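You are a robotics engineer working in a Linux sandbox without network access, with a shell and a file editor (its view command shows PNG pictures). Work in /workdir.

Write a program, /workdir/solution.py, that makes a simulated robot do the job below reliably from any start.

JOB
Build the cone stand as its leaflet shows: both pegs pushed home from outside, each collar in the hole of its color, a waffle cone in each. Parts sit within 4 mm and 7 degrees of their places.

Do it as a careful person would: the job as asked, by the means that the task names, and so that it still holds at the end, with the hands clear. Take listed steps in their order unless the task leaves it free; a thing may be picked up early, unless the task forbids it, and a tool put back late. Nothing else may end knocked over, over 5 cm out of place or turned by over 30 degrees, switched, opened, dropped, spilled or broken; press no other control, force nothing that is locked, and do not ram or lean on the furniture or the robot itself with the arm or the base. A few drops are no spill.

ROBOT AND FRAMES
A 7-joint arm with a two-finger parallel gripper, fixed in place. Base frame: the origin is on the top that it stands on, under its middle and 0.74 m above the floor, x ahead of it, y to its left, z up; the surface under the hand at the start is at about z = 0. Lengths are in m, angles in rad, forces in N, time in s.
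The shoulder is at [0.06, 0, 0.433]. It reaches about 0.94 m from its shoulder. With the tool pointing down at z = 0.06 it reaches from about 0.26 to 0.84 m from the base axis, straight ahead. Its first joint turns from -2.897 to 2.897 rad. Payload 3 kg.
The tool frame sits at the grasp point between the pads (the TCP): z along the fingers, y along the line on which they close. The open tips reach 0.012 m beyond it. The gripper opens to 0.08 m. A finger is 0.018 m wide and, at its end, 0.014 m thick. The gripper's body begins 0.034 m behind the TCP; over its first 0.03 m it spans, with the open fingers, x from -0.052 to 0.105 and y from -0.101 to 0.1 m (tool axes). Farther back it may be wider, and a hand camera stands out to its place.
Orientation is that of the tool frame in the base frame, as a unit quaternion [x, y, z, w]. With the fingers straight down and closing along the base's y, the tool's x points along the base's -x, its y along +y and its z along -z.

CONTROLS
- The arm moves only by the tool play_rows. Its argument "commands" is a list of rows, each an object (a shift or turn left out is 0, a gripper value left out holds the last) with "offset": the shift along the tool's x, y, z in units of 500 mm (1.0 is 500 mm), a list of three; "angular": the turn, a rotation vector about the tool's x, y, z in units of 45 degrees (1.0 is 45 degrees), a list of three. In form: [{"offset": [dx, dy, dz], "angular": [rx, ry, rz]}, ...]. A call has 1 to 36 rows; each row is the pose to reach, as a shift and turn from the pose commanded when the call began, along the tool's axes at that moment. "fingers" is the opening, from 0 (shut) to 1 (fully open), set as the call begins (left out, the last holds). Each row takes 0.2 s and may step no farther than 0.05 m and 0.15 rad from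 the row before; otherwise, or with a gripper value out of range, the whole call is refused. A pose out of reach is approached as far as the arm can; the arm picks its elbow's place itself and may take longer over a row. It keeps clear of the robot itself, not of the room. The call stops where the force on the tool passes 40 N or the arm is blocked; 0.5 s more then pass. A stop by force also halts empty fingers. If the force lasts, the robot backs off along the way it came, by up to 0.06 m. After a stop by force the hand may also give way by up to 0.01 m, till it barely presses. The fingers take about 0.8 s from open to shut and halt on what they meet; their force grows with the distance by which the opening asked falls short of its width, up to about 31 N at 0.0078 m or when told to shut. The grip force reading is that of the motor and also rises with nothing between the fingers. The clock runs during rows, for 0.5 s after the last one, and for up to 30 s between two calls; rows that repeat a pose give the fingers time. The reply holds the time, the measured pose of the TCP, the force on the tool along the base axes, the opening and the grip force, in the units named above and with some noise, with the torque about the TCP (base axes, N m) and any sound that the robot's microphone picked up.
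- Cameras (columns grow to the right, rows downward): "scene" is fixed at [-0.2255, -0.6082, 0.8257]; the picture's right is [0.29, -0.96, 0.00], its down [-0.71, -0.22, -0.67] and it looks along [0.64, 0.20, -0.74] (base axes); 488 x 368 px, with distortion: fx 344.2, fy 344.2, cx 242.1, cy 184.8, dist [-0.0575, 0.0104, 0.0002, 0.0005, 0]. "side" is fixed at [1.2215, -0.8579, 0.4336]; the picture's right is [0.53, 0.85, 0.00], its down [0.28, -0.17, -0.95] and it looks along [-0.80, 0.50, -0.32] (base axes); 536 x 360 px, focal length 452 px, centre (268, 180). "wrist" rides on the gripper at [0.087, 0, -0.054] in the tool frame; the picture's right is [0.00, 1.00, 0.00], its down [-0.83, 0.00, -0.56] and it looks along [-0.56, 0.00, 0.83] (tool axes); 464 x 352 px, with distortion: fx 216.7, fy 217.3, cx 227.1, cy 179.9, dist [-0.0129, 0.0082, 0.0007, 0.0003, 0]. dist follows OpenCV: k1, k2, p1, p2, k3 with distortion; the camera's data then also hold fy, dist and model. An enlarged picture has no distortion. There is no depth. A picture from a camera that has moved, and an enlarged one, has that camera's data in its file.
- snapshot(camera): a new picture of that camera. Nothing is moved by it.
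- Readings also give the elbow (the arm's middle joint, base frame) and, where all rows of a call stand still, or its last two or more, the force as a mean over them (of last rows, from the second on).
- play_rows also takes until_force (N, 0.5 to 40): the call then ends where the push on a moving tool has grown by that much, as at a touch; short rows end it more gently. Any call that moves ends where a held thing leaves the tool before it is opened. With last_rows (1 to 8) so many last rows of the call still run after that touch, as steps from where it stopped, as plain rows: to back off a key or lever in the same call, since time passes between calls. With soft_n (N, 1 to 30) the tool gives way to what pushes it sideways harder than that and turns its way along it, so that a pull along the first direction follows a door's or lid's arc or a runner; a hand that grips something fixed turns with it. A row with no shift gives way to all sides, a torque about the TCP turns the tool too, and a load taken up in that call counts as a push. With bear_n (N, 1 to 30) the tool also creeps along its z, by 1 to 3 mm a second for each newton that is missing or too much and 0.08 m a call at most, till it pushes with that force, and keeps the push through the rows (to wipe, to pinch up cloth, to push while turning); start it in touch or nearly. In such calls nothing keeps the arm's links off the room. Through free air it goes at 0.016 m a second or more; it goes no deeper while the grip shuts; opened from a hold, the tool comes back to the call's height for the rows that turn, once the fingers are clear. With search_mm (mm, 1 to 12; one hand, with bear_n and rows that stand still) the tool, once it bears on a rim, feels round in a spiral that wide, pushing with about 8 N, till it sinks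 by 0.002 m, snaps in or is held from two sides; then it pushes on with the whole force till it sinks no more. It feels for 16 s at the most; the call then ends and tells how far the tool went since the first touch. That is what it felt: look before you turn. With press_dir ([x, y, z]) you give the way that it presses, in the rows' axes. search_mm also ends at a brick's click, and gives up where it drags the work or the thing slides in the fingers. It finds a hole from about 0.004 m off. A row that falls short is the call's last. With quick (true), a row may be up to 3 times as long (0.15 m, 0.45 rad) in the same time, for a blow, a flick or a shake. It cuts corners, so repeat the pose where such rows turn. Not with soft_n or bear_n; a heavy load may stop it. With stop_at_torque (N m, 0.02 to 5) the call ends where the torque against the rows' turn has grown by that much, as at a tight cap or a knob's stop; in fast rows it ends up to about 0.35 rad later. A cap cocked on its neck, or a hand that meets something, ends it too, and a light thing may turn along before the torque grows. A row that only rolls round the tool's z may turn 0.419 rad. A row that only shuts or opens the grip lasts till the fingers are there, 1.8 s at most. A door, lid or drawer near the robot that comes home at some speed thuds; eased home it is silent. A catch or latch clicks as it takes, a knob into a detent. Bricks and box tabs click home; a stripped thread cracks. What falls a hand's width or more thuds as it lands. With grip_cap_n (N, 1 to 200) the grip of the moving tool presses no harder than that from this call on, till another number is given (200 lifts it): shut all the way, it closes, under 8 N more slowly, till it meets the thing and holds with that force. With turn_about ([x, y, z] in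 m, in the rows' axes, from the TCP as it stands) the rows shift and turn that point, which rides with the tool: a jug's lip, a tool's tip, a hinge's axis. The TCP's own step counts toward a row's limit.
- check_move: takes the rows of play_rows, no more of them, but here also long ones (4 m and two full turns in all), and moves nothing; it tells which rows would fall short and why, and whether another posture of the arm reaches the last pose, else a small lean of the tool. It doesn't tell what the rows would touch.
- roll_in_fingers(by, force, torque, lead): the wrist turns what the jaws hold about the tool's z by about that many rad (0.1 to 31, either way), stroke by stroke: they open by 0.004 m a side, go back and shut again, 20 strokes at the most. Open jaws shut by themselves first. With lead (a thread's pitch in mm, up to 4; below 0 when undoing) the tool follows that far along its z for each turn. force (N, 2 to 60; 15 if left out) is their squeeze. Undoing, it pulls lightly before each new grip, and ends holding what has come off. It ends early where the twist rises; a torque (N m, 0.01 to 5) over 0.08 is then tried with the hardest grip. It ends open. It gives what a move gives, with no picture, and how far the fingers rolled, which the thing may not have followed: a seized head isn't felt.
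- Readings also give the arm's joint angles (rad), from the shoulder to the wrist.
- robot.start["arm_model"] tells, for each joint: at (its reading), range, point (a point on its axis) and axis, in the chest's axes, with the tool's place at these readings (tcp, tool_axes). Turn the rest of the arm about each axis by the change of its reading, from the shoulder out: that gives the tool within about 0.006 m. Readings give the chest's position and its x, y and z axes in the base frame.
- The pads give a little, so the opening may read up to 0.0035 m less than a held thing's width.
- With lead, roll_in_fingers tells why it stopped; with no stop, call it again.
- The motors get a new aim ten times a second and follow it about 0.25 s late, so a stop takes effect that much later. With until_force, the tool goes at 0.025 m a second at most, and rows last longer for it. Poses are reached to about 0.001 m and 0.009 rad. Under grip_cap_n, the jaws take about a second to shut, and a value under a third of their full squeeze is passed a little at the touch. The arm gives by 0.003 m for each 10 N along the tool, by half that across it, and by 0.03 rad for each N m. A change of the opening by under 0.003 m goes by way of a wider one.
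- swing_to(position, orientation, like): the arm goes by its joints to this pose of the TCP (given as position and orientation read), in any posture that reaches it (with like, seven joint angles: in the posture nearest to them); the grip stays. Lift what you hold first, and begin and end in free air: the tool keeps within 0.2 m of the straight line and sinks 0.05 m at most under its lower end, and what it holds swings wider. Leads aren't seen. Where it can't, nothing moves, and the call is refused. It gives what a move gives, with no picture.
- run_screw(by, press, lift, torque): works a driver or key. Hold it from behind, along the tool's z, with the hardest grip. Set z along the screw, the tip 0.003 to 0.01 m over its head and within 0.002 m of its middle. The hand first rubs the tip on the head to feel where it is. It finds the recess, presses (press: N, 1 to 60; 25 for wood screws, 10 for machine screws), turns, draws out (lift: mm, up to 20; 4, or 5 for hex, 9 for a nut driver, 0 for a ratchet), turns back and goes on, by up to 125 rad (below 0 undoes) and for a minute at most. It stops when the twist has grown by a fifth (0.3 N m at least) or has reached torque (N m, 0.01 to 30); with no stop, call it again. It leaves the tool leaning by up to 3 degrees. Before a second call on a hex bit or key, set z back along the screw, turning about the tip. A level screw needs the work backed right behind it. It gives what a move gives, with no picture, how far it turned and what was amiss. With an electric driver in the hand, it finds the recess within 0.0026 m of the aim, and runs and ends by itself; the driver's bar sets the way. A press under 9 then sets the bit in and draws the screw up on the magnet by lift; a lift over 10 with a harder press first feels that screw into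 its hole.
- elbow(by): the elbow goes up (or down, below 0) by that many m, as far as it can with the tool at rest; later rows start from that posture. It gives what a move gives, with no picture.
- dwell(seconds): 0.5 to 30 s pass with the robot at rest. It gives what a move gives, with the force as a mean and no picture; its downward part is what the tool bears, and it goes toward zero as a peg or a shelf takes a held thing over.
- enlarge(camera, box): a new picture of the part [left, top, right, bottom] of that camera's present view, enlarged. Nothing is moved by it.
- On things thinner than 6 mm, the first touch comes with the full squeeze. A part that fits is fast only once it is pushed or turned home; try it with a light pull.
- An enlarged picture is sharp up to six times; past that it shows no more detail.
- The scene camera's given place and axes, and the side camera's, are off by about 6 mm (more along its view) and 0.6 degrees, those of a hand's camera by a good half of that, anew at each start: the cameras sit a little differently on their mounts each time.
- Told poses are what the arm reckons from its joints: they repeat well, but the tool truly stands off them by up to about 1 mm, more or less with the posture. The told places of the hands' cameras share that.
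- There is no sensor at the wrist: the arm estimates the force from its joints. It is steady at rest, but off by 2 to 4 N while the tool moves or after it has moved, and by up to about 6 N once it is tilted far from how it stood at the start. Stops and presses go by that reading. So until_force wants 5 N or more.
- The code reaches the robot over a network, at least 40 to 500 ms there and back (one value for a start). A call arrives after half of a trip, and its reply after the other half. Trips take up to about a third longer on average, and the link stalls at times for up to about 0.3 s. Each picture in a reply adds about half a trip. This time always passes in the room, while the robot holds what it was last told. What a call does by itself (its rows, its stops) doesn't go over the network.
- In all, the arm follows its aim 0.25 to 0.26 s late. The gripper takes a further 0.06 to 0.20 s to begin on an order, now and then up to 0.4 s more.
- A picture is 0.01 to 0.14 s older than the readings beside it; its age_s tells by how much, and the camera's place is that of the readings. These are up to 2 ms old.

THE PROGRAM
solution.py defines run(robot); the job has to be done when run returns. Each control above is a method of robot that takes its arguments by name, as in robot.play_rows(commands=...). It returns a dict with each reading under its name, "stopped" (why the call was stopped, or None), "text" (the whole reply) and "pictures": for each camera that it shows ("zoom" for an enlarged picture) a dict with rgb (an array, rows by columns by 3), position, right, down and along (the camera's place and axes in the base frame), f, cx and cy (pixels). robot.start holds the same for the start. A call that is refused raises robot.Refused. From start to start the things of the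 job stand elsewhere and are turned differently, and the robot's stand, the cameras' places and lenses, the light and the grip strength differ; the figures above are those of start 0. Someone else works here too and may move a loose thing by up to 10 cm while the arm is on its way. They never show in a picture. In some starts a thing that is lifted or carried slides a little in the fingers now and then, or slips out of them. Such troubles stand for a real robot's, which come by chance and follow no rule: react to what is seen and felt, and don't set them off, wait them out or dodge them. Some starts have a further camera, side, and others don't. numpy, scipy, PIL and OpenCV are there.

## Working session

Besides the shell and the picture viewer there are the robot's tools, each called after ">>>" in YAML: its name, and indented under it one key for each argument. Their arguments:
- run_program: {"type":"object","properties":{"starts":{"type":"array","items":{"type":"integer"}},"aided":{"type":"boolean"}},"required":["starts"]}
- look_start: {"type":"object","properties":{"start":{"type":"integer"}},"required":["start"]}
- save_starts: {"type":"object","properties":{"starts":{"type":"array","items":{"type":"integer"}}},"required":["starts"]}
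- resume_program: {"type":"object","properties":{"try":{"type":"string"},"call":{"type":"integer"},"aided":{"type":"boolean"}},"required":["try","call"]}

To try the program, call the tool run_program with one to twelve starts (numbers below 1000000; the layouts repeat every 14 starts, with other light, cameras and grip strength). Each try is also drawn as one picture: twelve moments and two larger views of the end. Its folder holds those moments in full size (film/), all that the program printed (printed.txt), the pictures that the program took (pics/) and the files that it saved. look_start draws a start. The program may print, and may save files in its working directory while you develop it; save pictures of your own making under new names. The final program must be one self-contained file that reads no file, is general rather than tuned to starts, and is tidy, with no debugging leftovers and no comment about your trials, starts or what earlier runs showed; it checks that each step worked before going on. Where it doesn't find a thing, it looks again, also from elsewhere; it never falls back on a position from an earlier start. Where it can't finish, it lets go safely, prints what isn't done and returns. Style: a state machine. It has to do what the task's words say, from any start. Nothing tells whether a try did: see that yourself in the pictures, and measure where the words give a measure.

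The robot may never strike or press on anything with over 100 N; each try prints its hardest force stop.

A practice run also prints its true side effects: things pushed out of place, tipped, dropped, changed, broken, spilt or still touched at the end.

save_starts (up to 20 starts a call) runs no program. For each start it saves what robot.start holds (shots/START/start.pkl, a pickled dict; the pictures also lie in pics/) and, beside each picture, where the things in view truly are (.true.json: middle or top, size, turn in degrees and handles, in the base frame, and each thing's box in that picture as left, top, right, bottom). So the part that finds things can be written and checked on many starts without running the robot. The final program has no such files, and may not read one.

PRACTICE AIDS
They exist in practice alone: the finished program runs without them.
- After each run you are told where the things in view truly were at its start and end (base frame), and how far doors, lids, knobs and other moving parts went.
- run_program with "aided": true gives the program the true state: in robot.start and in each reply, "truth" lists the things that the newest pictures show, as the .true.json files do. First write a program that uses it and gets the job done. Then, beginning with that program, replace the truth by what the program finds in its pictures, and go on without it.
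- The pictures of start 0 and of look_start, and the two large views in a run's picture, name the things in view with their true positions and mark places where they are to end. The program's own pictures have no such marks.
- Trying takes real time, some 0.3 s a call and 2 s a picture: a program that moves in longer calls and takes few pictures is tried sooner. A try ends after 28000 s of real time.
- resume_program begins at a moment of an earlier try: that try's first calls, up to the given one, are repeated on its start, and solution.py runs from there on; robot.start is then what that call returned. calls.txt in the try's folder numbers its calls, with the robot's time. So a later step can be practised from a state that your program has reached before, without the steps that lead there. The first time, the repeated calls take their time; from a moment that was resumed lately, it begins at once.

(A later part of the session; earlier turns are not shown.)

```bash
cd /workdir; ls runs; cat runs/008*/printed.txt
```

```text
002_start1
003_start1
004_start0
005_start0
006_start0
007_start0
008_start0
008_start1
008_start10
008_start11
008_start2
008_start3
008_start4
008_start5
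008_start6
008_start7
008_start8
008_start9
go [ 0.4877 -0.1167  0.36  ] e [-0.3  0.2  0.4] [0. 0. 0.] F [-0.8, -1.8, -1.6] w 0.08 0.1 q [-0.26, -0.22, -0.01, 2.51, -0.0, 0.85, -0.26] t 1.5  
   ik [-0.49  0.39 -0.07  1.71 -0.28  1.56 -0.49] 0.0002
swing [ 0.4922 -0.34    0.3563] e [-0.2 -0.1  0.4] [ 0.1 -0.3 -0.1] F [-2.0, 1.0, -2.3] w 0.08 0.0 q [-0.48, 0.39, -0.09, 1.71, -0.27, 1.56, -0.49] t 3.9  
go [ 0.4922 -0.34    0.3563] e [-0.3 -0.1  0.4] [ 0.1 -0.3 -0.1] F [-2.3, 0.8, -2.4] w 0.08 0.0 q [-0.48, 0.39, -0.09, 1.71, -0.27, 1.56, -0.49] t 5.2  ['mean force: [-2.27, 0.74, -2.36]']
   ik [-1.16 -0.15  0.15  2.53 -0.53  1.16 -0.7 ] 0.0001
swing [ 0.1922 -0.36    0.3263] e [-0.4  0.2 -0.7] [-0.2  0.1  0.2] F [-0.5, 0.1, -2.3] w 0.08 0.1 q [-1.15, -0.15, 0.14, 2.53, -0.53, 1.16, -0.7] t 7.8  
go [ 0.1922 -0.36    0.3263] e [ 0.1  0.  -0.6] [-0.   0.1 -0.1] F [-0.9, 0.1, -2.5] w 0.08 0.0 q [-1.15, -0.14, 0.14, 2.53, -0.53, 1.16, -0.7] t 9.0  ['mean force: [-0.72, 0.06, -2.4]']
   ik [-0.45  0.59 -0.07  1.51 -0.04  1.17 -0.49] 0.0003
swing [ 0.646  -0.34    0.3122] e [0.1 0.2 0. ] [-0.2  0.1  0.1] F [-1.1, -0.2, -0.2] w 0.08 0.0 q [-0.45, 0.59, -0.07, 1.51, -0.04, 1.17, -0.49] t 12.5  
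go [ 0.646  -0.34    0.3122] e [0.2 0.3 0.1] [-0.2  0.1  0.1] F [-1.2, -0.3, -0.4] w 0.08 0.0 q [-0.45, 0.59, -0.07, 1.51, -0.04, 1.17, -0.49] t 13.7  ['mean force: [-1.08, -0.23, -0.4]']
   ik [-0.09  0.25 -0.29  2.37  0.14  0.53  1.07] 0.0004
swing [ 0.527  -0.1968  0.2225] e [-0.2  0.4 -0.2] [-0.2 -0.   0.1] F [0.7, -0.8, -0.1] w 0.08 0.0 q [-0.12, 0.25, -0.27, 2.38, 0.13, 0.52, 1.08] t 17.6  
go [ 0.527  -0.1968  0.2225] e [-0.1  0.1  0.2] [-0.2 -0.   0.2] F [0.7, -0.6, -0.4] w 0.08 0.1 q [-0.12, 0.25, -0.27, 2.38, 0.13, 0.53, 1.08] t 18.8  ['mean force: [0.83, -0.71, -0.41]']
   ik [-0.4   0.46 -0.09  1.81 -0.23  1.41 -0.39] 0.0002
swing [ 0.509  -0.29    0.2783] e [-0.  -0.3 -0.5] [ 0.2 -0.1  0.2] F [-2.5, 0.7, -2.0] w 0.08 0.1 q [-0.37, 0.46, -0.13, 1.81, -0.22, 1.41, -0.4] t 22.1  
go [ 0.509  -0.29    0.2783] e [ 0.1 -0.1 -0.4] [ 0.  -0.1  0.1] F [-2.1, 0.7, -1.9] w 0.08 0.2 q [-0.37, 0.46, -0.13, 1.81, -0.22, 1.41, -0.4] t 23.3  ['mean force: [-2.25, 0.76, -1.92]']
   ik [-1.09  0.27  0.24  2.34 -0.13  0.54 -2.32] 0.0003
swing [ 0.407  -0.3832  0.2225] e [ 0.1 -0.2  0.3] [-0.  -0.2 -0.3] F [-0.9, -0.1, -0.6] w 0.08 0.0 q [-1.07, 0.27, 0.22, 2.34, -0.11, 0.54, -2.32] t 27.3  
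go [ 0.407  -0.3832  0.2225] e [ 0.2 -0.2  0.2] [0.  0.  0.2] F [-1.5, -0.2, -0.4] w 0.08 0.0 q [-1.07, 0.27, 0.22, 2.34, -0.11, 0.54, -2.33] t 28.6  ['mean force: [-1.02, -0.09, -0.49]']
go [ 0.2375 -0.4329  0.36  ] e [-0.1  0.6  0.5] [0. 0. 0.] F [-0.6, -2.1, -1.1] w 0.0799 0.0 q [-1.14, -0.14, -0.04, 2.43, -0.01, 0.85, -1.18] t 1.2  
   ik [-0.49  0.39 -0.07  1.71 -0.28  1.56 -0.49] 0.0002
swing [ 0.4922 -0.34    0.3563] e [-0.1  0.5  0.1] [ 0.  -0.1  0.1] F [0.2, -3.2, -0.5] w 0.0799 0.2 q [-0.48, 0.39, -0.08, 1.71, -0.28, 1.56, -0.49] t 3.3  
go [ 0.4922 -0.34    0.3563] e [-0.3  0.4  0.1] [ 0.1 -0.2  0.1] F [0.9, -3.6, -1.5] w 0.0799 0.2 q [-0.48, 0.39, -0.08, 1.71, -0.28, 1.56, -0.49] t 4.3  ['mean force: [0.82, -3.69, -1.28]']
   ik [-1.16 -0.15  0.15  2.53 -0.53  1.16 -0.7 ] 0.0001
swing [ 0.1922 -0.36    0.3263] e [ 0.   0.4 -0. ] [ 0.  -0.2  0.1] F [-0.1, -3.1, -3.3] w 0.0799 0.1 q [-1.16, -0.15, 0.15, 2.53, -0.52, 1.16, -0.7] t 6.8  
go [ 0.1922 -0.36    0.3263] e [ 0.2  0.3 -0.1] [ 0.  -0.1  0.1] F [-0.6, -3.0, -3.3] w 0.0799 0.1 q [-1.16, -0.15, 0.15, 2.53, -0.52, 1.16, -0.7] t 7.9  ['mean force: [-0.38, -2.96, -3.27]']
   ik [-0.45  0.59 -0.07  1.51 -0.04  1.17 -0.49] 0.0002
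swing [ 0.646  -0.34    0.3122] e [-0.7 -0.5 -0.3] [-0.1  0.   0. ] F [-0.4, -3.7, -0.1] w 0.0799 0.1 q [-0.45, 0.59, -0.07, 1.51, -0.04, 1.18, -0.49] t 11.7  
go [ 0.646  -0.34    0.3122] e [-0.6 -0.4 -0.3] [-0.1  0.   0. ] F [-0.1, -3.5, -0.3] w 0.0799 0.1 q [-0.45, 0.59, -0.07, 1.51, -0.04, 1.18, -0.49] t 13.6  ['mean force: [-0.2, -3.57, -0.28]']
   ik [-0.25  0.13 -0.19  2.54  0.06  0.47  1.08] 0.0005
swing [ 0.472  -0.1998  0.2225] e [ 0.2 -0.5  0.5] [-0.2 -0.  -0. ] F [-1.5, -1.7, -0.5] w 0.0799 0.2 q [-0.23, 0.14, -0.22, 2.54, 0.06, 0.47, 1.08] t 17.1  
go [ 0.472  -0.1998  0.2225] e [ 0.3 -0.6  0.4] [-0.1  0.1  0.2] F [-1.6, -2.1, 0.0] w 0.0799 0.0 q [-0.23, 0.14, -0.22, 2.54, 0.06, 0.47, 1.08] t 18.2  ['mean force: [-1.43, -1.89, -0.15]']
   ik [-0.48  0.33 -0.06  2.01 -0.28  1.34 -0.39] 0.0001
swing [ 0.454  -0.293   0.2783] e [-0.1  0.   0.3] [ 0.2 -0.2 -0.1] F [0.6, -3.7, -1.0] w 0.0799 0.1 q [-0.44, 0.33, -0.1, 2.01, -0.27, 1.33, -0.41] t 21.3  
go [ 0.454  -0.293   0.2783] e [-0.   0.1  0.2] [ 0.1 -0.2 -0. ] F [0.6, -3.4, -1.4] w 0.0799 0.1 q [-0.44, 0.33, -0.1, 2.01, -0.27, 1.33, -0.4] t 22.4  ['mean force: [0.6, -3.43, -1.21]']
   ik [-1.15  0.19  0.22  2.45 -0.09  0.5  -2.43] 0.0004
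swing [ 0.352  -0.3862  0.2225] e [ 0.3 -0.  -0.2] [-0.2  0.  -0.1] F [-1.2, -3.1, -0.1] w 0.0799 0.1 q [-1.13, 0.19, 0.19, 2.45, -0.08, 0.5, -2.44] t 26.3  
go [ 0.352  -0.3862  0.2225] e [ 0.2  0.1 -0.3] [ 0.   0.  -0.2] F [-1.4, -3.0, -0.2] w 0.0799 0.1 q [-1.13, 0.19, 0.19, 2.45, -0.08, 0.5, -2.43] t 27.3  ['mean force: [-1.26, -3.0, -0.07]']
go [ 0.4504 -0.3168  0.36  ] e [ 0.2  0.4 -0.1] [0. 0. 0.] F [-0.5, -0.6, 1.7] w 0.0801 0.0 q [-0.66, -0.04, -0.02, 2.32, -0.0, 0.87, -0.68] t 1.4  
   ik [-0.49  0.39 -0.07  1.71 -0.28  1.56 -0.49] 0.0002
swing [ 0.4922 -0.34    0.3563] e [-0.1  0.2 -0.1] [ 0.1 -0.1 -0. ] F [0.6, -0.4, 0.1] w 0.0801 0.0 q [-0.49, 0.39, -0.07, 1.71, -0.28, 1.56, -0.49] t 3.3  
go [ 0.4922 -0.34    0.3563] e [-0.2  0.2 -0. ] [ 0.1 -0.1 -0. ] F [0.4, -0.5, 0.8] w 0.0801 0.0 q [-0.49, 0.39, -0.07, 1.71, -0.28, 1.56, -0.49] t 4.4  ['mean force: [0.53, -0.43, 0.67]']
   ik [-1.16 -0.15  0.15  2.53 -0.53  1.16 -0.7 ] 0.0001
swing [ 0.1922 -0.36    0.3263] e [-0.7 -0.2  0.4] [-0.1 -0.1  0. ] F [-0.1, -1.4, 2.6] w 0.0801 0.1 q [-1.14, -0.15, 0.13, 2.53, -0.53, 1.16, -0.7] t 6.8  
go [ 0.1922 -0.36    0.3263] e [-0.2 -0.2  0.4] [-0.1 -0.1 -0.1] F [0.0, -1.7, 2.5] w 0.0801 0.0 q [-1.14, -0.15, 0.13, 2.53, -0.53, 1.16, -0.7] t 7.8  ['mean force: [0.02, -1.47, 2.38]']
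   ik [-0.45  0.59 -0.07  1.51 -0.04  1.17 -0.5 ] 0.0002
swing [ 0.646  -0.34    0.3122] e [0.2 0.  0.1] [-0.   0.2 -0.1] F [0.3, -0.8, 1.7] w 0.0801 0.1 q [-0.45, 0.59, -0.07, 1.5, -0.04, 1.18, -0.49] t 10.8  
go [ 0.646  -0.34    0.3122] e [ 0.1 -0.2  0.1] [-0.   0.1 -0.1] F [0.0, -2.1, 1.7] w 0.0801 0.0 q [-0.46, 0.59, -0.07, 1.51, -0.04, 1.18, -0.49] t 11.9  ['mean force: [-0.15, -2.01, 1.69]']
   ik [-0.31  0.17 -0.22  2.49  0.08  0.49  0.98] 0.0004
swing [ 0.468  -0.2418  0.2225] e [ 0.7 -0.1  0.1] [ 0.  -0.2  0.2] F [0.5, 0.5, 0.8] w 0.0801 0.0 q [-0.27, 0.18, -0.25, 2.49, 0.09, 0.48, 0.96] t 15.2  
go [ 0.468  -0.2418  0.2225] e [ 0.1  0.1 -0.4] [ 0.   0.  -0.2] F [2.2, -0.3, 2.5] w 0.0801 0.0 q [-0.27, 0.18, -0.25, 2.49, 0.09, 0.49, 0.97] t 16.3  ['mean force: [1.92, -0.23, 2.14]']
   ik [-0.53  0.38 -0.07  1.94 -0.31  1.34 -0.45] 0.0001
swing [ 0.45   -0.335   0.2783] e [-0.1  0.1  0.1] [ 0.  -0.2  0. ] F [1.8, -1.3, -1.6] w 0.0801 0.1 q [-0.52, 0.38, -0.09, 1.94, -0.3, 1.34, -0.46] t 19.3  
go [ 0.45   -0.335   0.2783] e [-0.3  0.1  0.4] [-0.  -0.2 -0.1] F [1.5, -1.6, -0.8] w 0.0801 0.1 q [-0.52, 0.38, -0.09, 1.94, -0.3, 1.34, -0.45] t 20.4  ['mean force: [1.66, -1.56, -0.86]']
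   ik [-1.26  0.27  0.27  2.34 -0.14  0.54 -2.45] 0.0003
swing [ 0.348  -0.4282  0.2225] e [ 0.3 -0.2  0. ] [ 0.1  0.1 -0.2] F [-0.5, 0.0, 1.6] w 0.0801 0.1 q [-1.19, 0.26, 0.21, 2.34, -0.11, 0.54, -2.47] t 24.2  
go [ 0.348  -0.4282  0.2225] e [ 0.4 -0.2  0. ] [ 0.   0.2 -0.2] F [-0.3, 0.5, 1.3] w 0.0801 0.1 q [-1.19, 0.27, 0.2, 2.34, -0.11, 0.54, -2.47] t 25.3  ['mean force: [-0.45, 0.58, 1.63]']
go [ 0.4844 -0.0333  0.3695] e [-0.2  0.4  0.4] [0.1 0.  0. ] F [-0.3, -0.2, 0.2] w 0.08 0.0 q [0.03, -0.29, -0.1, 2.56, -0.04, 0.87, -0.05] t 1.2  
   ik [-0.49  0.39 -0.07  1.71 -0.28  1.56 -0.49] 0.0002
swing [ 0.4922 -0.34    0.3563] e [-0.  -0.5  0.1] [0.1 0.1 0.2] F [2.2, 0.0, -3.0] w 0.08 0.0 q [-0.47, 0.39, -0.1, 1.71, -0.27, 1.56, -0.5] t 3.5  
go [ 0.4922 -0.34    0.3563] e [0.2 0.  0.2] [-0.   0.1  0.4] F [1.8, -0.2, -4.0] w 0.08 0.0 q [-0.47, 0.39, -0.1, 1.71, -0.28, 1.56, -0.5] t 4.5  ['mean force: [1.87, -0.17, -3.72]']
   ik [-1.16 -0.15  0.15  2.53 -0.53  1.16 -0.7 ] 0.0001
swing [ 0.1922 -0.36    0.3263] e [-0.4 -0.2  0.2] [-0.2  0.1  0.1] F [2.1, 0.1, -2.6] w 0.08 0.0 q [-1.15, -0.15, 0.14, 2.53, -0.53, 1.16, -0.7] t 7.0  
go [ 0.1922 -0.36    0.3263] e [ 0.  -0.3  0.2] [-0.1  0.1 -0.1] F [2.7, -0.6, -2.5] w 0.08 0.0 q [-1.15, -0.15, 0.14, 2.53, -0.53, 1.16, -0.7] t 8.1  ['mean force: [2.58, -0.38, -2.34]']
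   ik [-0.45  0.59 -0.07  1.51 -0.04  1.17 -0.49] 0.0002
swing [ 0.646  -0.34    0.3122] e [0.3 0.2 0. ] [-0.   0.2 -0.1] F [-0.1, -3.0, -0.3] w 0.08 0.1 q [-0.45, 0.59, -0.07, 1.51, -0.04, 1.18, -0.49] t 11.2  
go [ 0.646  -0.34    0.3122] e [-0.  -0.1  0.2] [-0.   0.2 -0.1] F [0.3, -2.1, -0.6] w 0.08 0.1 q [-0.45, 0.59, -0.07, 1.51, -0.04, 1.18, -0.49] t 12.3  ['mean force: [0.45, -2.05, -0.51]']
   ik [-0.28  0.19 -0.23  2.47  0.09  0.49  0.98] 0.0004
swing [ 0.476  -0.2408  0.2225] e [0.7 0.1 0.1] [-0.3 -0.2  0.1] F [0.3, -0.1, -2.3] w 0.08 0.0 q [-0.26, 0.19, -0.25, 2.47, 0.09, 0.49, 0.98] t 15.7  
go [ 0.476  -0.2408  0.2225] e [ 0.4  0.3 -0.2] [-0.2 -0.1  0.2] F [0.4, -0.7, -2.8] w 0.08 0.1 q [-0.26, 0.19, -0.25, 2.47, 0.09, 0.49, 0.98] t 16.7  ['mean force: [0.42, -0.76, -2.73]']
   ik [-0.51  0.4  -0.08  1.91 -0.3   1.35 -0.45] 0.0001
swing [ 0.458  -0.334   0.2783] e [-0.9 -0.3  0.3] [0.4 0.1 0. ] F [1.4, -2.5, 0.2] w 0.08 0.0 q [-0.48, 0.4, -0.12, 1.91, -0.28, 1.35, -0.47] t 19.8  
go [ 0.458  -0.334   0.2783] e [-0.5 -0.2  0.5] [ 0.2  0.1 -0.1] F [1.7, -2.0, -0.4] w 0.08 0.0 q [-0.48, 0.4, -0.12, 1.91, -0.28, 1.35, -0.46] t 20.9  ['mean force: [1.56, -2.26, -0.24]']
   ik [-1.24  0.28  0.27  2.33 -0.14  0.55 -2.43] 0.0003
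swing [ 0.356  -0.4272  0.2225] e [ 0.1 -0.1 -0.1] [ 0.2 -0.   0.2] F [-1.1, 0.6, 0.5] w 0.08 0.0 q [-1.19, 0.28, 0.22, 2.33, -0.11, 0.55, -2.46] t 24.7  
go [ 0.356  -0.4272  0.2225] e [ 0.2 -0.1 -0.1] [ 0.2 -0.   0.2] F [-0.8, 0.2, 0.6] w 0.08 0.2 q [-1.19, 0.28, 0.22, 2.33, -0.11, 0.55, -2.46] t 25.8  ['mean force: [-0.71, 0.48, 0.69]']
go [ 0.2723 -0.3605  0.376 ] e [0.2 0.4 0.6] [0. 0. 0.] F [-0.2, 0.1, -1.1] w 0.08 0.1 q [-1.03, -0.32, -0.01, 2.57, -0.0, 0.89, -1.03] t 1.3  
   ik [-0.49  0.39 -0.07  1.71 -0.28  1.56 -0.49] 0.0002
swing [ 0.4922 -0.34    0.3563] e [0.6 0.4 0.3] [-0.   0.3 -0.1] F [-0.3, -2.1, 1.0] w 0.08 0.1 q [-0.49, 0.39, -0.08, 1.7, -0.28, 1.57, -0.49] t 3.7  
go [ 0.4922 -0.34    0.3563] e [0.3 0.3 0.3] [-0.   0.3 -0.1] F [0.3, -2.3, 1.0] w 0.08 0.0 q [-0.49, 0.39, -0.08, 1.7, -0.28, 1.57, -0.49] t 4.9  ['mean force: [0.16, -2.32, 0.97]']
   ik [-1.16 -0.15  0.15  2.53 -0.53  1.16 -0.7 ] 0.0001
swing [ 0.1922 -0.36    0.3263] e [0.4 0.2 0.2] [ 0.1  0.1 -0. ] F [-0.1, -1.7, 0.3] w 0.08 0.2 q [-1.15, -0.15, 0.14, 2.53, -0.52, 1.16, -0.7] t 7.8  
go [ 0.1922 -0.36    0.3263] e [-0.1  0.3 -0.2] [ 0.2  0.1 -0.2] F [0.0, -1.6, 0.2] w 0.08 0.2 q [-1.15, -0.14, 0.14, 2.53, -0.52, 1.16, -0.7] t 9.0  ['mean force: [-0.01, -1.64, 0.19]']
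   ik [-0.45  0.59 -0.07  1.51 -0.04  1.17 -0.49] 0.0003
swing [ 0.646  -0.34    0.3122] e [0.3 0.3 0.2] [-0.2  0.  -0.1] F [-0.3, -0.7, 0.2] w 0.08 0.1 q [-0.45, 0.59, -0.07, 1.51, -0.04, 1.18, -0.49] t 12.8  
go [ 0.646  -0.34    0.3122] e [-0.   0.   0.2] [-0.2  0.  -0.1] F [-0.5, -0.5, 0.3] w 0.08 0.0 q [-0.45, 0.59, -0.07, 1.51, -0.04, 1.17, -0.49] t 14.0  ['mean force: [-0.48, -0.55, 0.28]']
   ik [-0.3   0.14 -0.19  2.54  0.06  0.47  1.03] 0.0004
swing [ 0.464  -0.2188  0.2225] e [-0.2  0.1  0.3] [ 0.  -0.3 -0.2] F [0.9, -0.8, 1.1] w 0.08 0.0 q [-0.26, 0.14, -0.22, 2.54, 0.07, 0.46, 1.02] t 18.1  
go [ 0.464  -0.2188  0.2225] e [-0.2  0.   0.1] [ 0.  -0.2 -0. ] F [0.3, -0.7, 1.0] w 0.08 0.0 q [-0.26, 0.14, -0.22, 2.54, 0.07, 0.47, 1.02] t 19.3  ['mean force: [0.47, -0.61, 1.07]']
   ik [-0.51  0.34 -0.06  2.   -0.3   1.33 -0.42] 0.0001
swing [ 0.446  -0.312   0.2783] e [-0.4  0.1 -0.2] [ 0.2  0.1 -0.2] F [-0.3, -0.8, 1.2] w 0.08 0.1 q [-0.47, 0.34, -0.11, 2.0, -0.28, 1.33, -0.43] t 22.8  
go [ 0.446  -0.312   0.2783] e [-0.2  0.1 -0.2] [ 0.1  0.1 -0.1] F [-0.1, -0.9, 1.1] w 0.08 0.0 q [-0.47, 0.34, -0.11, 2.0, -0.28, 1.33, -0.43] t 24.0  ['mean force: [-0.2, -0.84, 1.14]']
   ik [-1.21  0.22  0.24  2.42 -0.11  0.51 -2.45] 0.0004
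swing [ 0.344  -0.4052  0.2225] e [-0.3 -0.  -0.2] [ 0.2 -0.2  0.2] F [-0.1, -0.6, 0.4] w 0.08 0.1 q [-1.17, 0.22, 0.2, 2.42, -0.08, 0.51, -2.48] t 28.3  
go [ 0.344  -0.4052  0.2225] e [-0.1  0.1 -0.1] [ 0.2 -0.2  0.2] F [-0.1, -0.8, 0.3] w 0.08 0.1 q [-1.17, 0.22, 0.2, 2.42, -0.08, 0.51, -2.48] t 29.6  ['mean force: [-0.15, -0.63, 0.25]']
go [ 0.1995 -0.4873  0.3915] e [0.3 0.5 0.2] [0. 0. 0.] F [-0.6, 0.7, 1.1] w 0.08 0.1 q [-1.25, -0.08, -0.04, 2.27, -0.0, 0.95, -1.29] t 1.3  
   ik [-0.49  0.39 -0.07  1.71 -0.28  1.56 -0.49] 0.0002
swing [ 0.4922 -0.34    0.3563] e [0.6 0.5 0.3] [ 0.1  0.1 -0. ] F [1.1, 0.4, 1.3] w 0.08 0.0 q [-0.49, 0.39, -0.08, 1.71, -0.28, 1.56, -0.49] t 3.7  
go [ 0.4922 -0.34    0.3563] e [0.1 0.  0.3] [-0.1  0.1 -0.1] F [0.2, 0.4, 0.9] w 0.08 0.0 q [-0.49, 0.39, -0.08, 1.71, -0.28, 1.56, -0.49] t 5.0  ['mean force: [0.5, 0.52, 1.02]']
   ik [-1.16 -0.15  0.15  2.53 -0.53  1.16 -0.7 ] 0.0001
swing [ 0.1922 -0.36    0.3263] e [-0.8 -0.1  0.3] [-0.1  0.1  0. ] F [1.0, 1.6, -0.6] w 0.08 0.1 q [-1.15, -0.15, 0.14, 2.53, -0.53, 1.16, -0.7] t 8.0  
go [ 0.1922 -0.36    0.3263] e [-0.3 -0.2  0.4] [-0.1  0.2 -0.1] F [1.0, 1.1, -0.2] w 0.08 0.0 q [-1.15, -0.15, 0.14, 2.53, -0.53, 1.16, -0.7] t 9.3  ['mean force: [1.03, 1.07, -0.17]']
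   ik [-0.45  0.59 -0.07  1.51 -0.04  1.17 -0.5 ] 0.0002
swing [ 0.646  -0.34    0.3122] e [0.2 0.4 0. ] [0.2 0.1 0.2] F [-0.1, 0.1, 1.4] w 0.08 0.0 q [-0.46, 0.59, -0.06, 1.51, -0.04, 1.18, -0.5] t 13.4  
go [ 0.646  -0.34    0.3122] e [0.1 0.2 0.1] [0.2 0.1 0.2] F [0.0, 0.3, 0.7] w 0.08 0.0 q [-0.46, 0.59, -0.06, 1.51, -0.04, 1.18, -0.5] t 14.7  ['mean force: [-0.08, 0.17, 0.85]']
   ik [-0.14  0.26 -0.29  2.37  0.14  0.53  1.03] 0.0004
swing [ 0.521  -0.2168  0.2225] e [ 0.3 -0.1  0.2] [-0.1  0.1 -0.2] F [0.4, -1.5, 0.3] w 0.08 0.0 q [-0.15, 0.26, -0.28, 2.37, 0.13, 0.53, 1.04] t 19.1  
go [ 0.521  -0.2168  0.2225] e [ 0.3 -0.3  0.2] [-0.1  0.1 -0.2] F [0.1, -1.4, 0.0] w 0.08 0.0 q [-0.15, 0.26, -0.28, 2.37, 0.13, 0.54, 1.04] t 20.4  ['mean force: [0.28, -1.39, -0.21]']
   ik [-0.43  0.47 -0.1   1.8  -0.25  1.41 -0.42] 0.0002
swing [ 0.503  -0.31    0.2783] e [-0.1 -0.1 -0.3] [ 0.1 -0.1 -0. ] F [0.1, 0.9, 0.4] w 0.08 0.1 q [-0.4, 0.48, -0.13, 1.8, -0.23, 1.41, -0.43] t 24.1  
go [ 0.503  -0.31    0.2783] e [-0.1  0.  -0.3] [ 0.1  0.1 -0.1] F [0.5, 1.5, 0.5] w 0.08 0.0 q [-0.39, 0.48, -0.13, 1.8, -0.23, 1.41, -0.43] t 25.4  ['mean force: [0.47, 1.44, 0.48]']
< truncated lines 131-137 >
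... -0.34    0.3563] e [ 0.1  0.4 -0.1] [-0.  -0.1 -0.1] F [-0.6, 0.2, -0.1] w 0.0801 0.0 q [-0.49, 0.39, -0.07, 1.71, -0.28, 1.56, -0.49] t 5.3  ['mean force: [-0.86, 0.38, -0.16]']
   ik [-1.16 -0.15  0.15  2.53 -0.53  1.16 -0.7 ] 0.0001
swing [ 0.1922 -0.36    0.3263] e [ 0.4 -0.1  0.4] [ 0.1  0.1 -0. ] F [0.8, 1.0, -0.8] w 0.0801 0.1 q [-1.15, -0.14, 0.14, 2.53, -0.52, 1.16, -0.7] t 8.6  
go [ 0.1922 -0.36    0.3263] e [ 0.2  0.  -0. ] [ 0.1  0.1 -0.1] F [0.6, 1.2, -0.4] w 0.0801 0.1 q [-1.15, -0.14, 0.14, 2.53, -0.52, 1.16, -0.7] t 9.9  ['mean force: [0.91, 0.98, -0.36]']
   ik [-0.45  0.59 -0.07  1.51 -0.04  1.17 -0.49] 0.0003
swing [ 0.646  -0.34    0.3122] e [ 0.2  0.1 -0.1] [0.2 0.1 0.2] F [-0.2, 1.3, 0.4] w 0.0801 0.0 q [-0.45, 0.59, -0.07, 1.5, -0.04, 1.18, -0.5] t 14.0  
go [ 0.646  -0.34    0.3122] e [0.1 0.2 0.1] [0.2 0.  0.2] F [-0.1, 1.4, -1.0] w 0.0801 0.0 q [-0.45, 0.59, -0.07, 1.51, -0.04, 1.18, -0.5] t 15.4  ['mean force: [0.01, 1.14, -1.06]']
   ik [-0.27  0.13 -0.19  2.55  0.06  0.47  1.06] 0.0005
swing [ 0.468  -0.2048  0.2225] e [ 0.3 -0.1 -0.2] [ 0.1 -0.2  0.1] F [1.5, -0.3, -0.1] w 0.0801 0.0 q [-0.23, 0.13, -0.22, 2.55, 0.07, 0.46, 1.05] t 19.9  
go [ 0.468  -0.2048  0.2225] e [ 0.2 -0.2 -0.3] [ 0.1 -0.1  0.2] F [2.2, -0.3, -0.4] w 0.0801 0.1 q [-0.23, 0.13, -0.22, 2.54, 0.07, 0.46, 1.05] t 21.2  ['mean force: [2.25, 0.12, -0.39]']
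   ik [-0.49  0.33 -0.06  2.01 -0.29  1.33 -0.4 ] 0.0001
swing [ 0.45   -0.298   0.2783] e [-0.1  0.5  0.4] [-0.  -0.2 -0.1] F [0.8, 1.4, 0.1] w 0.0801 0.0 q [-0.43, 0.33, -0.12, 2.02, -0.27, 1.33, -0.41] t 25.1  
go [ 0.45   -0.298   0.2783] e [-0.   0.6  0.3] [-0.  -0.2 -0.1] F [-0.1, 1.7, -0.4] w 0.0801 0.0 q [-0.43, 0.33, -0.12, 2.02, -0.27, 1.32, -0.41] t 26.5  ['mean force: [-0.18, 1.63, -0.55]']
   ik [-1.17  0.2   0.22  2.45 -0.09  0.5  -2.44] 0.0004
swing [ 0.348  -0.3912  0.2225] e [ 0.   0.2 -0.1] [0. 0. 0.] F [1.8, 1.3, 0.3] w 0.0801 0.1 q [-1.1, 0.2, 0.16, 2.45, -0.06, 0.5, -2.46] t 31.1  
go [ 0.348  -0.3912  0.2225] e [ 0.2 -0.  -0.3] [0.  0.2 0. ] F [1.5, 1.3, 0.2] w 0.0801 0.1 q [-1.1, 0.2, 0.15, 2.45, -0.06, 0.5, -2.46] t 32.4  ['mean force: [1.49, 1.38, 0.33]']
go [ 0.4668 -0.1914  0.36  ] e [0.1 0.4 0.5] [0. 0. 0.] F [1.6, 0.4, -1.4] w 0.0799 0.1 q [-0.43, -0.2, -0.01, 2.49, -0.0, 0.85, -0.44] t 1.6  
   ik [-0.49  0.39 -0.07  1.71 -0.28  1.56 -0.49] 0.0002
swing [ 0.4922 -0.34    0.3563] e [ 0.3 -0.1  0.2] [0.1 0.1 0.2] F [-0.2, 0.5, 0.4] w 0.0799 0.1 q [-0.47, 0.39, -0.09, 1.71, -0.28, 1.56, -0.5] t 4.0  
go [ 0.4922 -0.34    0.3563] e [ 0.2  0.2 -0. ] [-0.   0.1  0.3] F [0.0, 0.2, 0.2] w 0.0799 0.1 q [-0.47, 0.39, -0.09, 1.71, -0.28, 1.56, -0.5] t 5.6  ['mean force: [0.04, 0.25, 0.23]']
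   ik [-1.16 -0.15  0.15  2.53 -0.53  1.16 -0.7 ] 0.0001
swing [ 0.1922 -0.36    0.3263] e [-0.3 -0.5  0.4] [ 0.  -0.2 -0.4] F [1.8, 0.8, -0.5] w 0.0799 0.1 q [-1.14, -0.15, 0.13, 2.53, -0.52, 1.16, -0.7] t 8.9  
go [ 0.1922 -0.36    0.3263] e [ 0.2 -0.6  0.4] [ 0.  -0.1 -0.4] F [1.8, 1.1, -0.7] w 0.0799 0.1 q [-1.14, -0.14, 0.13, 2.52, -0.52, 1.16, -0.7] t 10.2  ['mean force: [1.73, 1.0, -0.67]']
   ik [-0.45  0.59 -0.07  1.51 -0.04  1.17 -0.5 ] 0.0002
swing [ 0.646  -0.34    0.3122] e [ 0.1  0.2 -0.1] [ 0.1  0.2 -0.1] F [-0.7, 1.3, -1.7] w 0.0799 0.1 q [-0.45, 0.59, -0.07, 1.5, -0.04, 1.18, -0.49] t 14.7  
go [ 0.646  -0.34    0.3122] e [-0.  0.  0.] [ 0.1  0.1 -0.1] F [-0.6, 1.4, -1.3] w 0.0799 0.0 q [-0.45, 0.59, -0.07, 1.51, -0.04, 1.18, -0.49] t 16.1  ['mean force: [-0.58, 1.32, -1.3]']
   ik [-0.16  0.23 -0.27  2.41  0.13  0.52  1.03] 0.0004
swing [ 0.509  -0.2158  0.2225] e [0.2 0.1 0. ] [ 0.  0. -0.] F [-1.7, -0.4, -0.3] w 0.0799 0.1 q [-0.16, 0.23, -0.28, 2.4, 0.13, 0.52, 1.03] t 21.0  
go [ 0.509  -0.2158  0.2225] e [ 0.3 -0.1 -0.1] [-0.   0.2  0.2] F [-1.7, -0.3, -0.4] w 0.0799 0.0 q [-0.16, 0.23, -0.28, 2.4, 0.13, 0.52, 1.03] t 22.4  ['mean force: [-1.67, -0.24, -0.35]']
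   ik [-0.44  0.44 -0.09  1.84 -0.26  1.39 -0.42] 0.0002
swing [ 0.491  -0.309   0.2783] e [-0.1  0.2 -0.2] [ 0.1  0.1 -0. ] F [0.0, 0.3, -0.2] w 0.0799 0.1 q [-0.43, 0.44, -0.1, 1.84, -0.25, 1.39, -0.42] t 26.4  
go [ 0.491  -0.309   0.2783] e [ 0.2  0.3 -0.2] [-0.   0.1 -0.1] F [-0.1, 0.4, -0.3] w 0.0799 0.1 q [-0.43, 0.44, -0.1, 1.84, -0.25, 1.39, -0.42] t 27.9  ['mean force: [-0.13, 0.43, -0.34]']
   ik [-1.15  0.28  0.25  2.33 -0.13  0.55 -2.36] 0.0003
swing [ 0.389  -0.4022  0.2225] e [ 0.1 -0.4  0.4] [0.  0.2 0. ] F [0.7, 1.1, 1.0] w 0.0799 0.1 q [-1.12, 0.27, 0.22, 2.33, -0.12, 0.55, -2.37] t 32.6  
go [ 0.389  -0.4022  0.2225] e [ 0.2 -0.4  0.4] [ 0.   0.2 -0.1] F [0.6, 1.2, 1.1] w 0.0799 0.1 q [-1.12, 0.27, 0.22, 2.33, -0.12, 0.55, -2.37] t 34.1  ['mean force: [0.53, 1.14, 1.09]']
go [ 0.4185 -0.2456  0.3919] e [0.1 0.  0.1] [0. 0. 0.] F [0.8, -0.2, -1.9] w 0.0801 0.0 q [-0.57, -0.29, -0.03, 2.5, -0.01, 0.94, -0.59] t 1.2  
   ik [-0.49  0.39 -0.07  1.71 -0.28  1.56 -0.49] 0.0002
swing [ 0.4922 -0.34    0.3563] e [-0.5  0.  -0.3] [-0.1 -0.2  0. ] F [2.5, -0.7, -1.2] w 0.0801 0.1 q [-0.48, 0.39, -0.08, 1.72, -0.28, 1.56, -0.49] t 3.3  
go [ 0.4922 -0.34    0.3563] e [-0.4  0.2 -0.3] [-0.1 -0.2  0. ] F [2.5, -0.6, -1.2] w 0.0801 0.1 q [-0.48, 0.39, -0.08, 1.72, -0.28, 1.56, -0.49] t 4.3  ['mean force: [2.41, -0.64, -1.17]']
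   ik [-1.16 -0.15  0.15  2.53 -0.53  1.16 -0.7 ] 0.0001
swing [ 0.1922 -0.36    0.3263] e [-0.2  0.   0.2] [ 0.2 -0.2 -0.2] F [4.0, -1.8, -0.3] w 0.0801 0.1 q [-1.17, -0.15, 0.16, 2.53, -0.52, 1.16, -0.7] t 6.6  
go [ 0.1922 -0.36    0.3263] e [ 0.1 -0.1  0.1] [ 0.2 -0.  -0.2] F [4.1, -1.9, -0.3] w 0.0801 0.0 q [-1.16, -0.14, 0.16, 2.53, -0.52, 1.16, -0.7] t 7.7  ['mean force: [3.99, -1.88, -0.27]']
   ik [-0.45  0.59 -0.07  1.51 -0.04  1.17 -0.49] 0.0002
swing [ 0.646  -0.34    0.3122] e [ 0.3  0.1 -0.4] [-0.   0.1 -0.1] F [0.9, -0.4, -0.9] w 0.0801 0.0 q [-0.45, 0.59, -0.07, 1.51, -0.04, 1.18, -0.49] t 10.6  
go [ 0.646  -0.34    0.3122] e [-0.  -0.2 -0.2] [-0.   0.1 -0.1] F [0.8, -0.3, -0.9] w 0.0801 0.2 q [-0.45, 0.59, -0.07, 1.51, -0.04, 1.18, -0.49] t 11.6  ['mean force: [0.81, -0.29, -0.88]']
   ik [-0.15  0.21 -0.26  2.43  0.12  0.51  1.06] 0.0004
swing [ 0.508  -0.2018  0.2225] e [-0.2  0.1  0.3] [ 0.  -0.2  0.2] F [1.3, 0.1, 0.4] w 0.0801 0.1 q [-0.14, 0.21, -0.27, 2.43, 0.12, 0.51, 1.06] t 14.9  
go [ 0.508  -0.2018  0.2225] e [-0.1  0.   0.2] [0.  0.  0.2] F [1.6, -0.2, 0.3] w 0.0801 0.1 q [-0.14, 0.21, -0.27, 2.43, 0.12, 0.51, 1.06] t 15.9  ['mean force: [1.47, -0.12, 0.42]']
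   ik [-0.43  0.42 -0.08  1.88 -0.25  1.39 -0.4 ] 0.0002
swing [ 0.49   -0.295   0.2783] e [-0.1 -0.2 -0.2] [ 0.1 -0.2 -0.1] F [0.8, -0.4, -0.3] w 0.0801 0.1 q [-0.39, 0.42, -0.13, 1.88, -0.23, 1.38, -0.41] t 18.9  
go [ 0.49   -0.295   0.2783] e [-0.  -0.1 -0.3] [ 0.  -0.2 -0.3] F [0.6, -0.6, -0.4] w 0.0801 0.1 q [-0.38, 0.42, -0.13, 1.88, -0.23, 1.38, -0.41] t 19.9  ['mean force: [0.65, -0.48, -0.45]']
   ik [-1.12  0.25  0.24  2.37 -0.12  0.53 -2.36] 0.0003
swing [ 0.388  -0.3882  0.2225] e [ 0.1  0.2 -0.3] [-0.2 -0.1  0. ] F [-1.0, 1.7, -0.9] w 0.0801 0.0 q [-1.06, 0.25, 0.19, 2.38, -0.09, 0.52, -2.37] t 23.5  
go [ 0.388  -0.3882  0.2225] e [ 0.2  0.1 -0.4] [-0.2  0.  -0.2] F [-1.0, 1.7, -0.9] w 0.0801 0.0 q [-1.06, 0.25, 0.18, 2.37, -0.09, 0.52, -2.37] t 24.5  ['mean force: [-1.04, 1.71, -0.92]']
go [ 0.5523 -0.0878  0.36  ] e [-0.5  0.6 -0.1] [0. 0. 0.] F [-0.2, -0.1, -0.4] w 0.08 0.0 q [-0.42, -0.05, 0.25, 2.33, 0.02, 0.87, -0.19] t 1.5  
   ik [-0.49  0.39 -0.07  1.71 -0.28  1.56 -0.49] 0.0002
swing [ 0.4922 -0.34    0.3563] e [-0.5  0.1  0.1] [ 0.  -0.2 -0.3] F [0.1, 0.1, -0.6] w 0.08 0.1 q [-0.51, 0.39, -0.06, 1.71, -0.28, 1.56, -0.48] t 3.6  
go [ 0.4922 -0.34    0.3563] e [-0.4  0.1 -0.2] [-0.1 -0.2 -0.2] F [0.1, -0.6, -0.8] w 0.08 0.1 q [-0.51, 0.39, -0.06, 1.71, -0.28, 1.56, -0.48] t 4.8  ['mean force: [0.13, -0.5, -0.66]']
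   ik [-1.16 -0.15  0.15  2.53 -0.53  1.16 -0.7 ] 0.0001
swing [ 0.1922 -0.36    0.3263] e [-0.5 -0.2 -0.1] [0.1 0.1 0.1] F [0.6, 1.2, -2.3] w 0.08 0.1 q [-1.16, -0.14, 0.15, 2.53, -0.52, 1.16, -0.7] t 7.7  
go [ 0.1922 -0.36    0.3263] e [-0.2 -0.3 -0.2] [ 0.2  0.2 -0.1] F [0.4, 1.3, -1.8] w 0.08 0.1 q [-1.16, -0.14, 0.15, 2.53, -0.52, 1.16, -0.7] t 8.9  ['mean force: [0.39, 1.08, -1.77]']
   ik [-0.45  0.59 -0.07  1.51 -0.04  1.17 -0.49] 0.0002
swing [ 0.646  -0.34    0.3122] e [ 0.4  0.  -0.2] [-0.2  0.2  0. ] F [-1.3, 0.9, -0.5] w 0.08 0.1 q [-0.46, 0.59, -0.06, 1.51, -0.05, 1.18, -0.49] t 12.6  
go [ 0.646  -0.34    0.3122] e [0.1 0.  0.2] [-0.2  0.2  0. ] F [-1.1, 1.0, -0.7] w 0.08 0.1 q [-0.46, 0.59, -0.06, 1.51, -0.05, 1.18, -0.49] t 13.8  ['mean force: [-1.22, 1.13, -0.63]']
   ik [-0.17  0.29 -0.3   2.32  0.16  0.55  0.98] 0.0004
swing [ 0.525  -0.2408  0.2225] e [-0.3  0.   0.3] [-0.1 -0.1  0.1] F [0.2, 1.0, -1.0] w 0.08 0.0 q [-0.19, 0.29, -0.28, 2.32, 0.15, 0.55, 0.99] t 17.7  
go [ 0.525  -0.2408  0.2225] e [-0.2 -0.2  0.2] [0.  0.  0.2] F [0.1, 1.4, -0.6] w 0.08 0.0 q [-0.19, 0.29, -0.28, 2.32, 0.15, 0.55, 0.98] t 18.9  ['mean force: [0.32, 1.4, -0.68]']
   ik [-0.45  0.52 -0.1   1.73 -0.25  1.43 -0.45] 0.0002
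swing [ 0.507  -0.334   0.2783] e [-0.   0.2 -0. ] [-0.  -0.1 -0.1] F [0.6, -0.5, 0.3] w 0.08 0.0 q [-0.43, 0.52, -0.13, 1.73, -0.24, 1.43, -0.46] t 22.2  
go [ 0.507  -0.334   0.2783] e [-0.   0.2 -0.1] [ 0.1 -0.1 -0.1] F [0.9, -0.4, 0.3] w 0.08 0.1 q [-0.43, 0.52, -0.13, 1.73, -0.24, 1.43, -0.46] t 23.4  ['mean force: [0.84, -0.4, 0.21]']
   ik [-1.17  0.35  0.28  2.22 -0.17  0.59 -2.34] 0.0003
swing [ 0.405  -0.4272  0.2225] e [-0.5 -0.4 -0.1] [-0.1  0.1  0.2] F [0.9, 1.7, 0.5] w 0.08 0.0 q [-1.14, 0.34, 0.24, 2.22, -0.15, 0.59, -2.36] t 27.5  
go [ 0.405  -0.4272  0.2225] e [-0.4 -0.4 -0.2] [-0.1  0.1  0. ] F [0.7, 1.5, 0.6] w 0.08 0.1 q [-1.14, 0.34, 0.24, 2.22, -0.15, 0.59, -2.35] t 28.7  ['mean force: [0.74, 1.58, 0.62]']
go [0.5033 0.0288 0.36  ] e [-0.9  0.1 -0.1] [0. 0. 0.] F [-0.9, -0.5, -1.0] w 0.08 0.1 q [0.03, -0.22, 0.04, 2.51, 0.01, 0.85, 0.06] t 1.2  
   ik [-0.49  0.39 -0.07  1.71 -0.28  1.56 -0.49] 0.0002
swing [ 0.4922 -0.34    0.3563] e [-0.  -0.6  0.1] [-0.  -0.1 -0.1] F [-1.9, 1.3, 0.5] w 0.08 0.1 q [-0.46, 0.39, -0.1, 1.71, -0.27, 1.56, -0.5] t 3.4  
go [ 0.4922 -0.34    0.3563] e [-0.  -0.3  0.1] [-0.1 -0.1 -0.1] F [-1.4, 0.6, 0.5] w 0.08 0.0 q [-0.46, 0.39, -0.1, 1.71, -0.27, 1.56, -0.49] t 4.4  ['mean force: [-1.46, 0.64, 0.74]']
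   ik [-1.16 -0.15  0.15  2.53 -0.53  1.16 -0.7 ] 0.0001
swing [ 0.1922 -0.36    0.3263] e [-0.5 -0.2  0.3] [-0.2  0.1  0.1] F [-0.2, -0.2, 1.2] w 0.08 0.0 q [-1.15, -0.15, 0.14, 2.53, -0.53, 1.16, -0.7] t 6.8  
go [ 0.1922 -0.36    0.3263] e [ 0.  -0.3  0.3] [-0.2  0.1  0.1] F [-0.5, 0.1, 0.5] w 0.08 0.0 q [-1.15, -0.15, 0.14, 2.53, -0.53, 1.16, -0.7] t 7.9  ['mean force: [-0.4, 0.22, 0.5]']
   ik [-0.45  0.59 -0.07  1.51 -0.04  1.17 -0.49] 0.0002
swing [ 0.646  -0.34    0.3122] e [ 0.7  0.6 -0.2] [0. 0. 0.] F [-1.4, -0.9, -0.3] w 0.08 0.1 q [-0.46, 0.59, -0.06, 1.51, -0.04, 1.18, -0.49] t 10.9  
go [ 0.646  -0.34    0.3122] e [0.4 0.1 0. ] [ 0.  -0.2  0. ] F [-1.5, -0.2, 0.2] w 0.08 0.0 q [-0.46, 0.59, -0.06, 1.51, -0.04, 1.17, -0.49] t 12.0  ['mean force: [-1.64, -0.04, 0.48]']
   ik [-0.17  0.22 -0.27  2.42  0.12  0.51  1.04] 0.0004
swing [ 0.506  -0.2138  0.2225] e [0.2 0.2 0.2] [-0.1  0.1 -0. ] F [-0.8, 0.2, 0.3] w 0.08 0.0 q [-0.15, 0.22, -0.28, 2.42, 0.12, 0.51, 1.04] t 15.4  
go [ 0.506  -0.2138  0.2225] e [ 0.1  0.  -0.1] [-0.1  0.1  0.1] F [-1.0, 0.4, 0.1] w 0.08 0.1 q [-0.16, 0.22, -0.28, 2.42, 0.12, 0.52, 1.04] t 16.4  ['mean force: [-1.08, 0.38, 0.13]']
   ik [-0.44  0.43 -0.09  1.86 -0.26  1.39 -0.41] 0.0002
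swing [ 0.488  -0.307   0.2783] e [-0.1  0.   0.1] [ 0.1  0.1 -0. ] F [-1.0, 1.5, -1.5] w 0.08 0.0 q [-0.44, 0.43, -0.09, 1.86, -0.25, 1.39, -0.42] t 19.4  
go [ 0.488  -0.307   0.2783] e [-0.1 -0.1  0.2] [ 0.1  0.1 -0.1] F [-0.7, 1.4, -1.4] w 0.08 0.0 q [-0.44, 0.43, -0.09, 1.86, -0.25, 1.39, -0.42] t 20.5  ['mean force: [-0.78, 1.59, -1.38]']
   ik [-1.15  0.27  0.25  2.34 -0.13  0.54 -2.36] 0.0003
swing [ 0.386  -0.4002  0.2225] e [-0.6  0.1 -0.4] [-0.2  0.   0. ] F [-2.1, 1.7, 0.1] w 0.08 0.1 q [-1.12, 0.26, 0.22, 2.35, -0.12, 0.54, -2.37] t 24.2  
go [ 0.386  -0.4002  0.2225] e [-0.5  0.1 -0.4] [-0.2  0.  -0.2] F [-2.3, 1.0, 0.2] w 0.08 0.0 q [-1.12, 0.27, 0.22, 2.35, -0.12, 0.54, -2.37] t 25.3  ['mean force: [-2.1, 1.12, 0.25]']
go [ 0.2279 -0.4282  0.3667] e [-0.1  0.5  0. ] [ 0.   0.  -0.1] F [-1.3, 0.0, -3.4] w 0.08 0.0 q [-1.18, -0.18, -0.02, 2.45, -0.0, 0.87, -1.19] t 1.4  
   ik [-0.49  0.39 -0.07  1.71 -0.28  1.56 -0.49] 0.0002
swing [ 0.4922 -0.34    0.3563] e [ 0.4  0.4 -0.2] [ 0.  -0.2  0.1] F [-0.6, -2.4, -1.1] w 0.08 0.0 q [-0.49, 0.39, -0.08, 1.71, -0.28, 1.56, -0.49] t 3.6  
go [ 0.4922 -0.34    0.3563] e [ 0.2  0.1 -0.1] [ 0.  -0.2  0.1] F [-0.6, -1.4, -0.7] w 0.08 0.1 q [-0.49, 0.39, -0.08, 1.71, -0.28, 1.56, -0.49] t 4.7  ['mean force: [-0.59, -1.52, -0.81]']
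   ik [-1.16 -0.15  0.15  2.53 -0.53  1.16 -0.7 ] 0.0001
swing [ 0.1922 -0.36    0.3263] e [-0.3 -0.4 -0.1] [ 0.1 -0.2 -0. ] F [1.3, -0.9, -1.6] w 0.08 0.1 q [-1.12, -0.14, 0.1, 2.53, -0.53, 1.16, -0.7] t 7.1  
go [ 0.1922 -0.36    0.3263] e [ 0.1 -0.5 -0.1] [ 0.1 -0.1 -0.1] F [0.5, -0.4, -0.9] w 0.08 0.1 q [-1.11, -0.14, 0.1, 2.53, -0.53, 1.16, -0.7] t 8.2  ['mean force: [0.62, -0.39, -1.18]']
   ik [-0.45  0.59 -0.07  1.51 -0.04  1.17 -0.5 ] 0.0003
swing [ 0.646  -0.34    0.3122] e [-0.1 -0.7  0.9] [0.  0.1 0.1] F [-0.5, 0.8, -1.3] w 0.08 0.0 q [-0.45, 0.59, -0.07, 1.51, -0.04, 1.18, -0.5] t 11.9  
go [ 0.646  -0.34    0.3122] e [-0.2 -0.7  0.5] [0.  0.2 0.1] F [-0.4, 0.9, -1.6] w 0.08 0.1 q [-0.45, 0.59, -0.07, 1.51, -0.04, 1.18, -0.5] t 12.9  ['mean force: [-0.42, 0.7, -1.42]']
   ik [-0.15  0.28 -0.3   2.32  0.16  0.55  1.  ] 0.0004
swing [ 0.527  -0.2308  0.2225] e [-0.7 -0.9  0.2] [-0.2 -0.  -0.2] F [-0.4, -0.3, -0.2] w 0.08 0.1 q [-0.16, 0.28, -0.29, 2.33, 0.15, 0.55, 1.0] t 16.3  
go [ 0.527  -0.2308  0.2225] e [-0.7 -1.   0. ] [-0.2 -0.  -0. ] F [-0.2, -0.7, -1.0] w 0.08 0.1 q [-0.16, 0.28, -0.29, 2.33, 0.15, 0.55, 1.0] t 17.4  ['mean force: [-0.49, -0.33, -1.0]']
   ik [-0.44  0.51 -0.1   1.74 -0.25  1.43 -0.44] 0.0002
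swing [ 0.509  -0.324   0.2783] e [ 0.4 -0.1 -0.1] [-0.  -0.2 -0.1] F [0.5, -1.0, 0.0] w 0.08 0.1 q [-0.41, 0.51, -0.14, 1.74, -0.23, 1.42, -0.45] t 21.2  
go [ 0.509  -0.324   0.2783] e [ 0.3 -0.2 -0.2] [-0.  -0.2 -0.1] F [0.8, -0.5, -0.5] w 0.08 0.2 q [-0.41, 0.51, -0.14, 1.74, -0.23, 1.42, -0.45] t 22.2  ['mean force: [0.69, -0.69, -0.48]']
   ik [-1.15  0.33  0.27  2.25 -0.16  0.58 -2.34] 0.0003
swing [ 0.407  -0.4172  0.2225] e [ 0.  -0.2 -0.3] [0. 0. 0.] F [0.1, -0.2, -1.3] w 0.08 0.0 q [-1.11, 0.33, 0.22, 2.25, -0.13, 0.58, -2.36] t 25.9  
go [ 0.407  -0.4172  0.2225] e [ 0.  -0.3 -0.2] [0. 0. 0.] F [1.1, -0.1, -0.4] w 0.08 0.1 q [-1.11, 0.33, 0.22, 2.25, -0.13, 0.58, -2.36] t 27.0  ['mean force: [0.82, -0.41, -0.16]']
```

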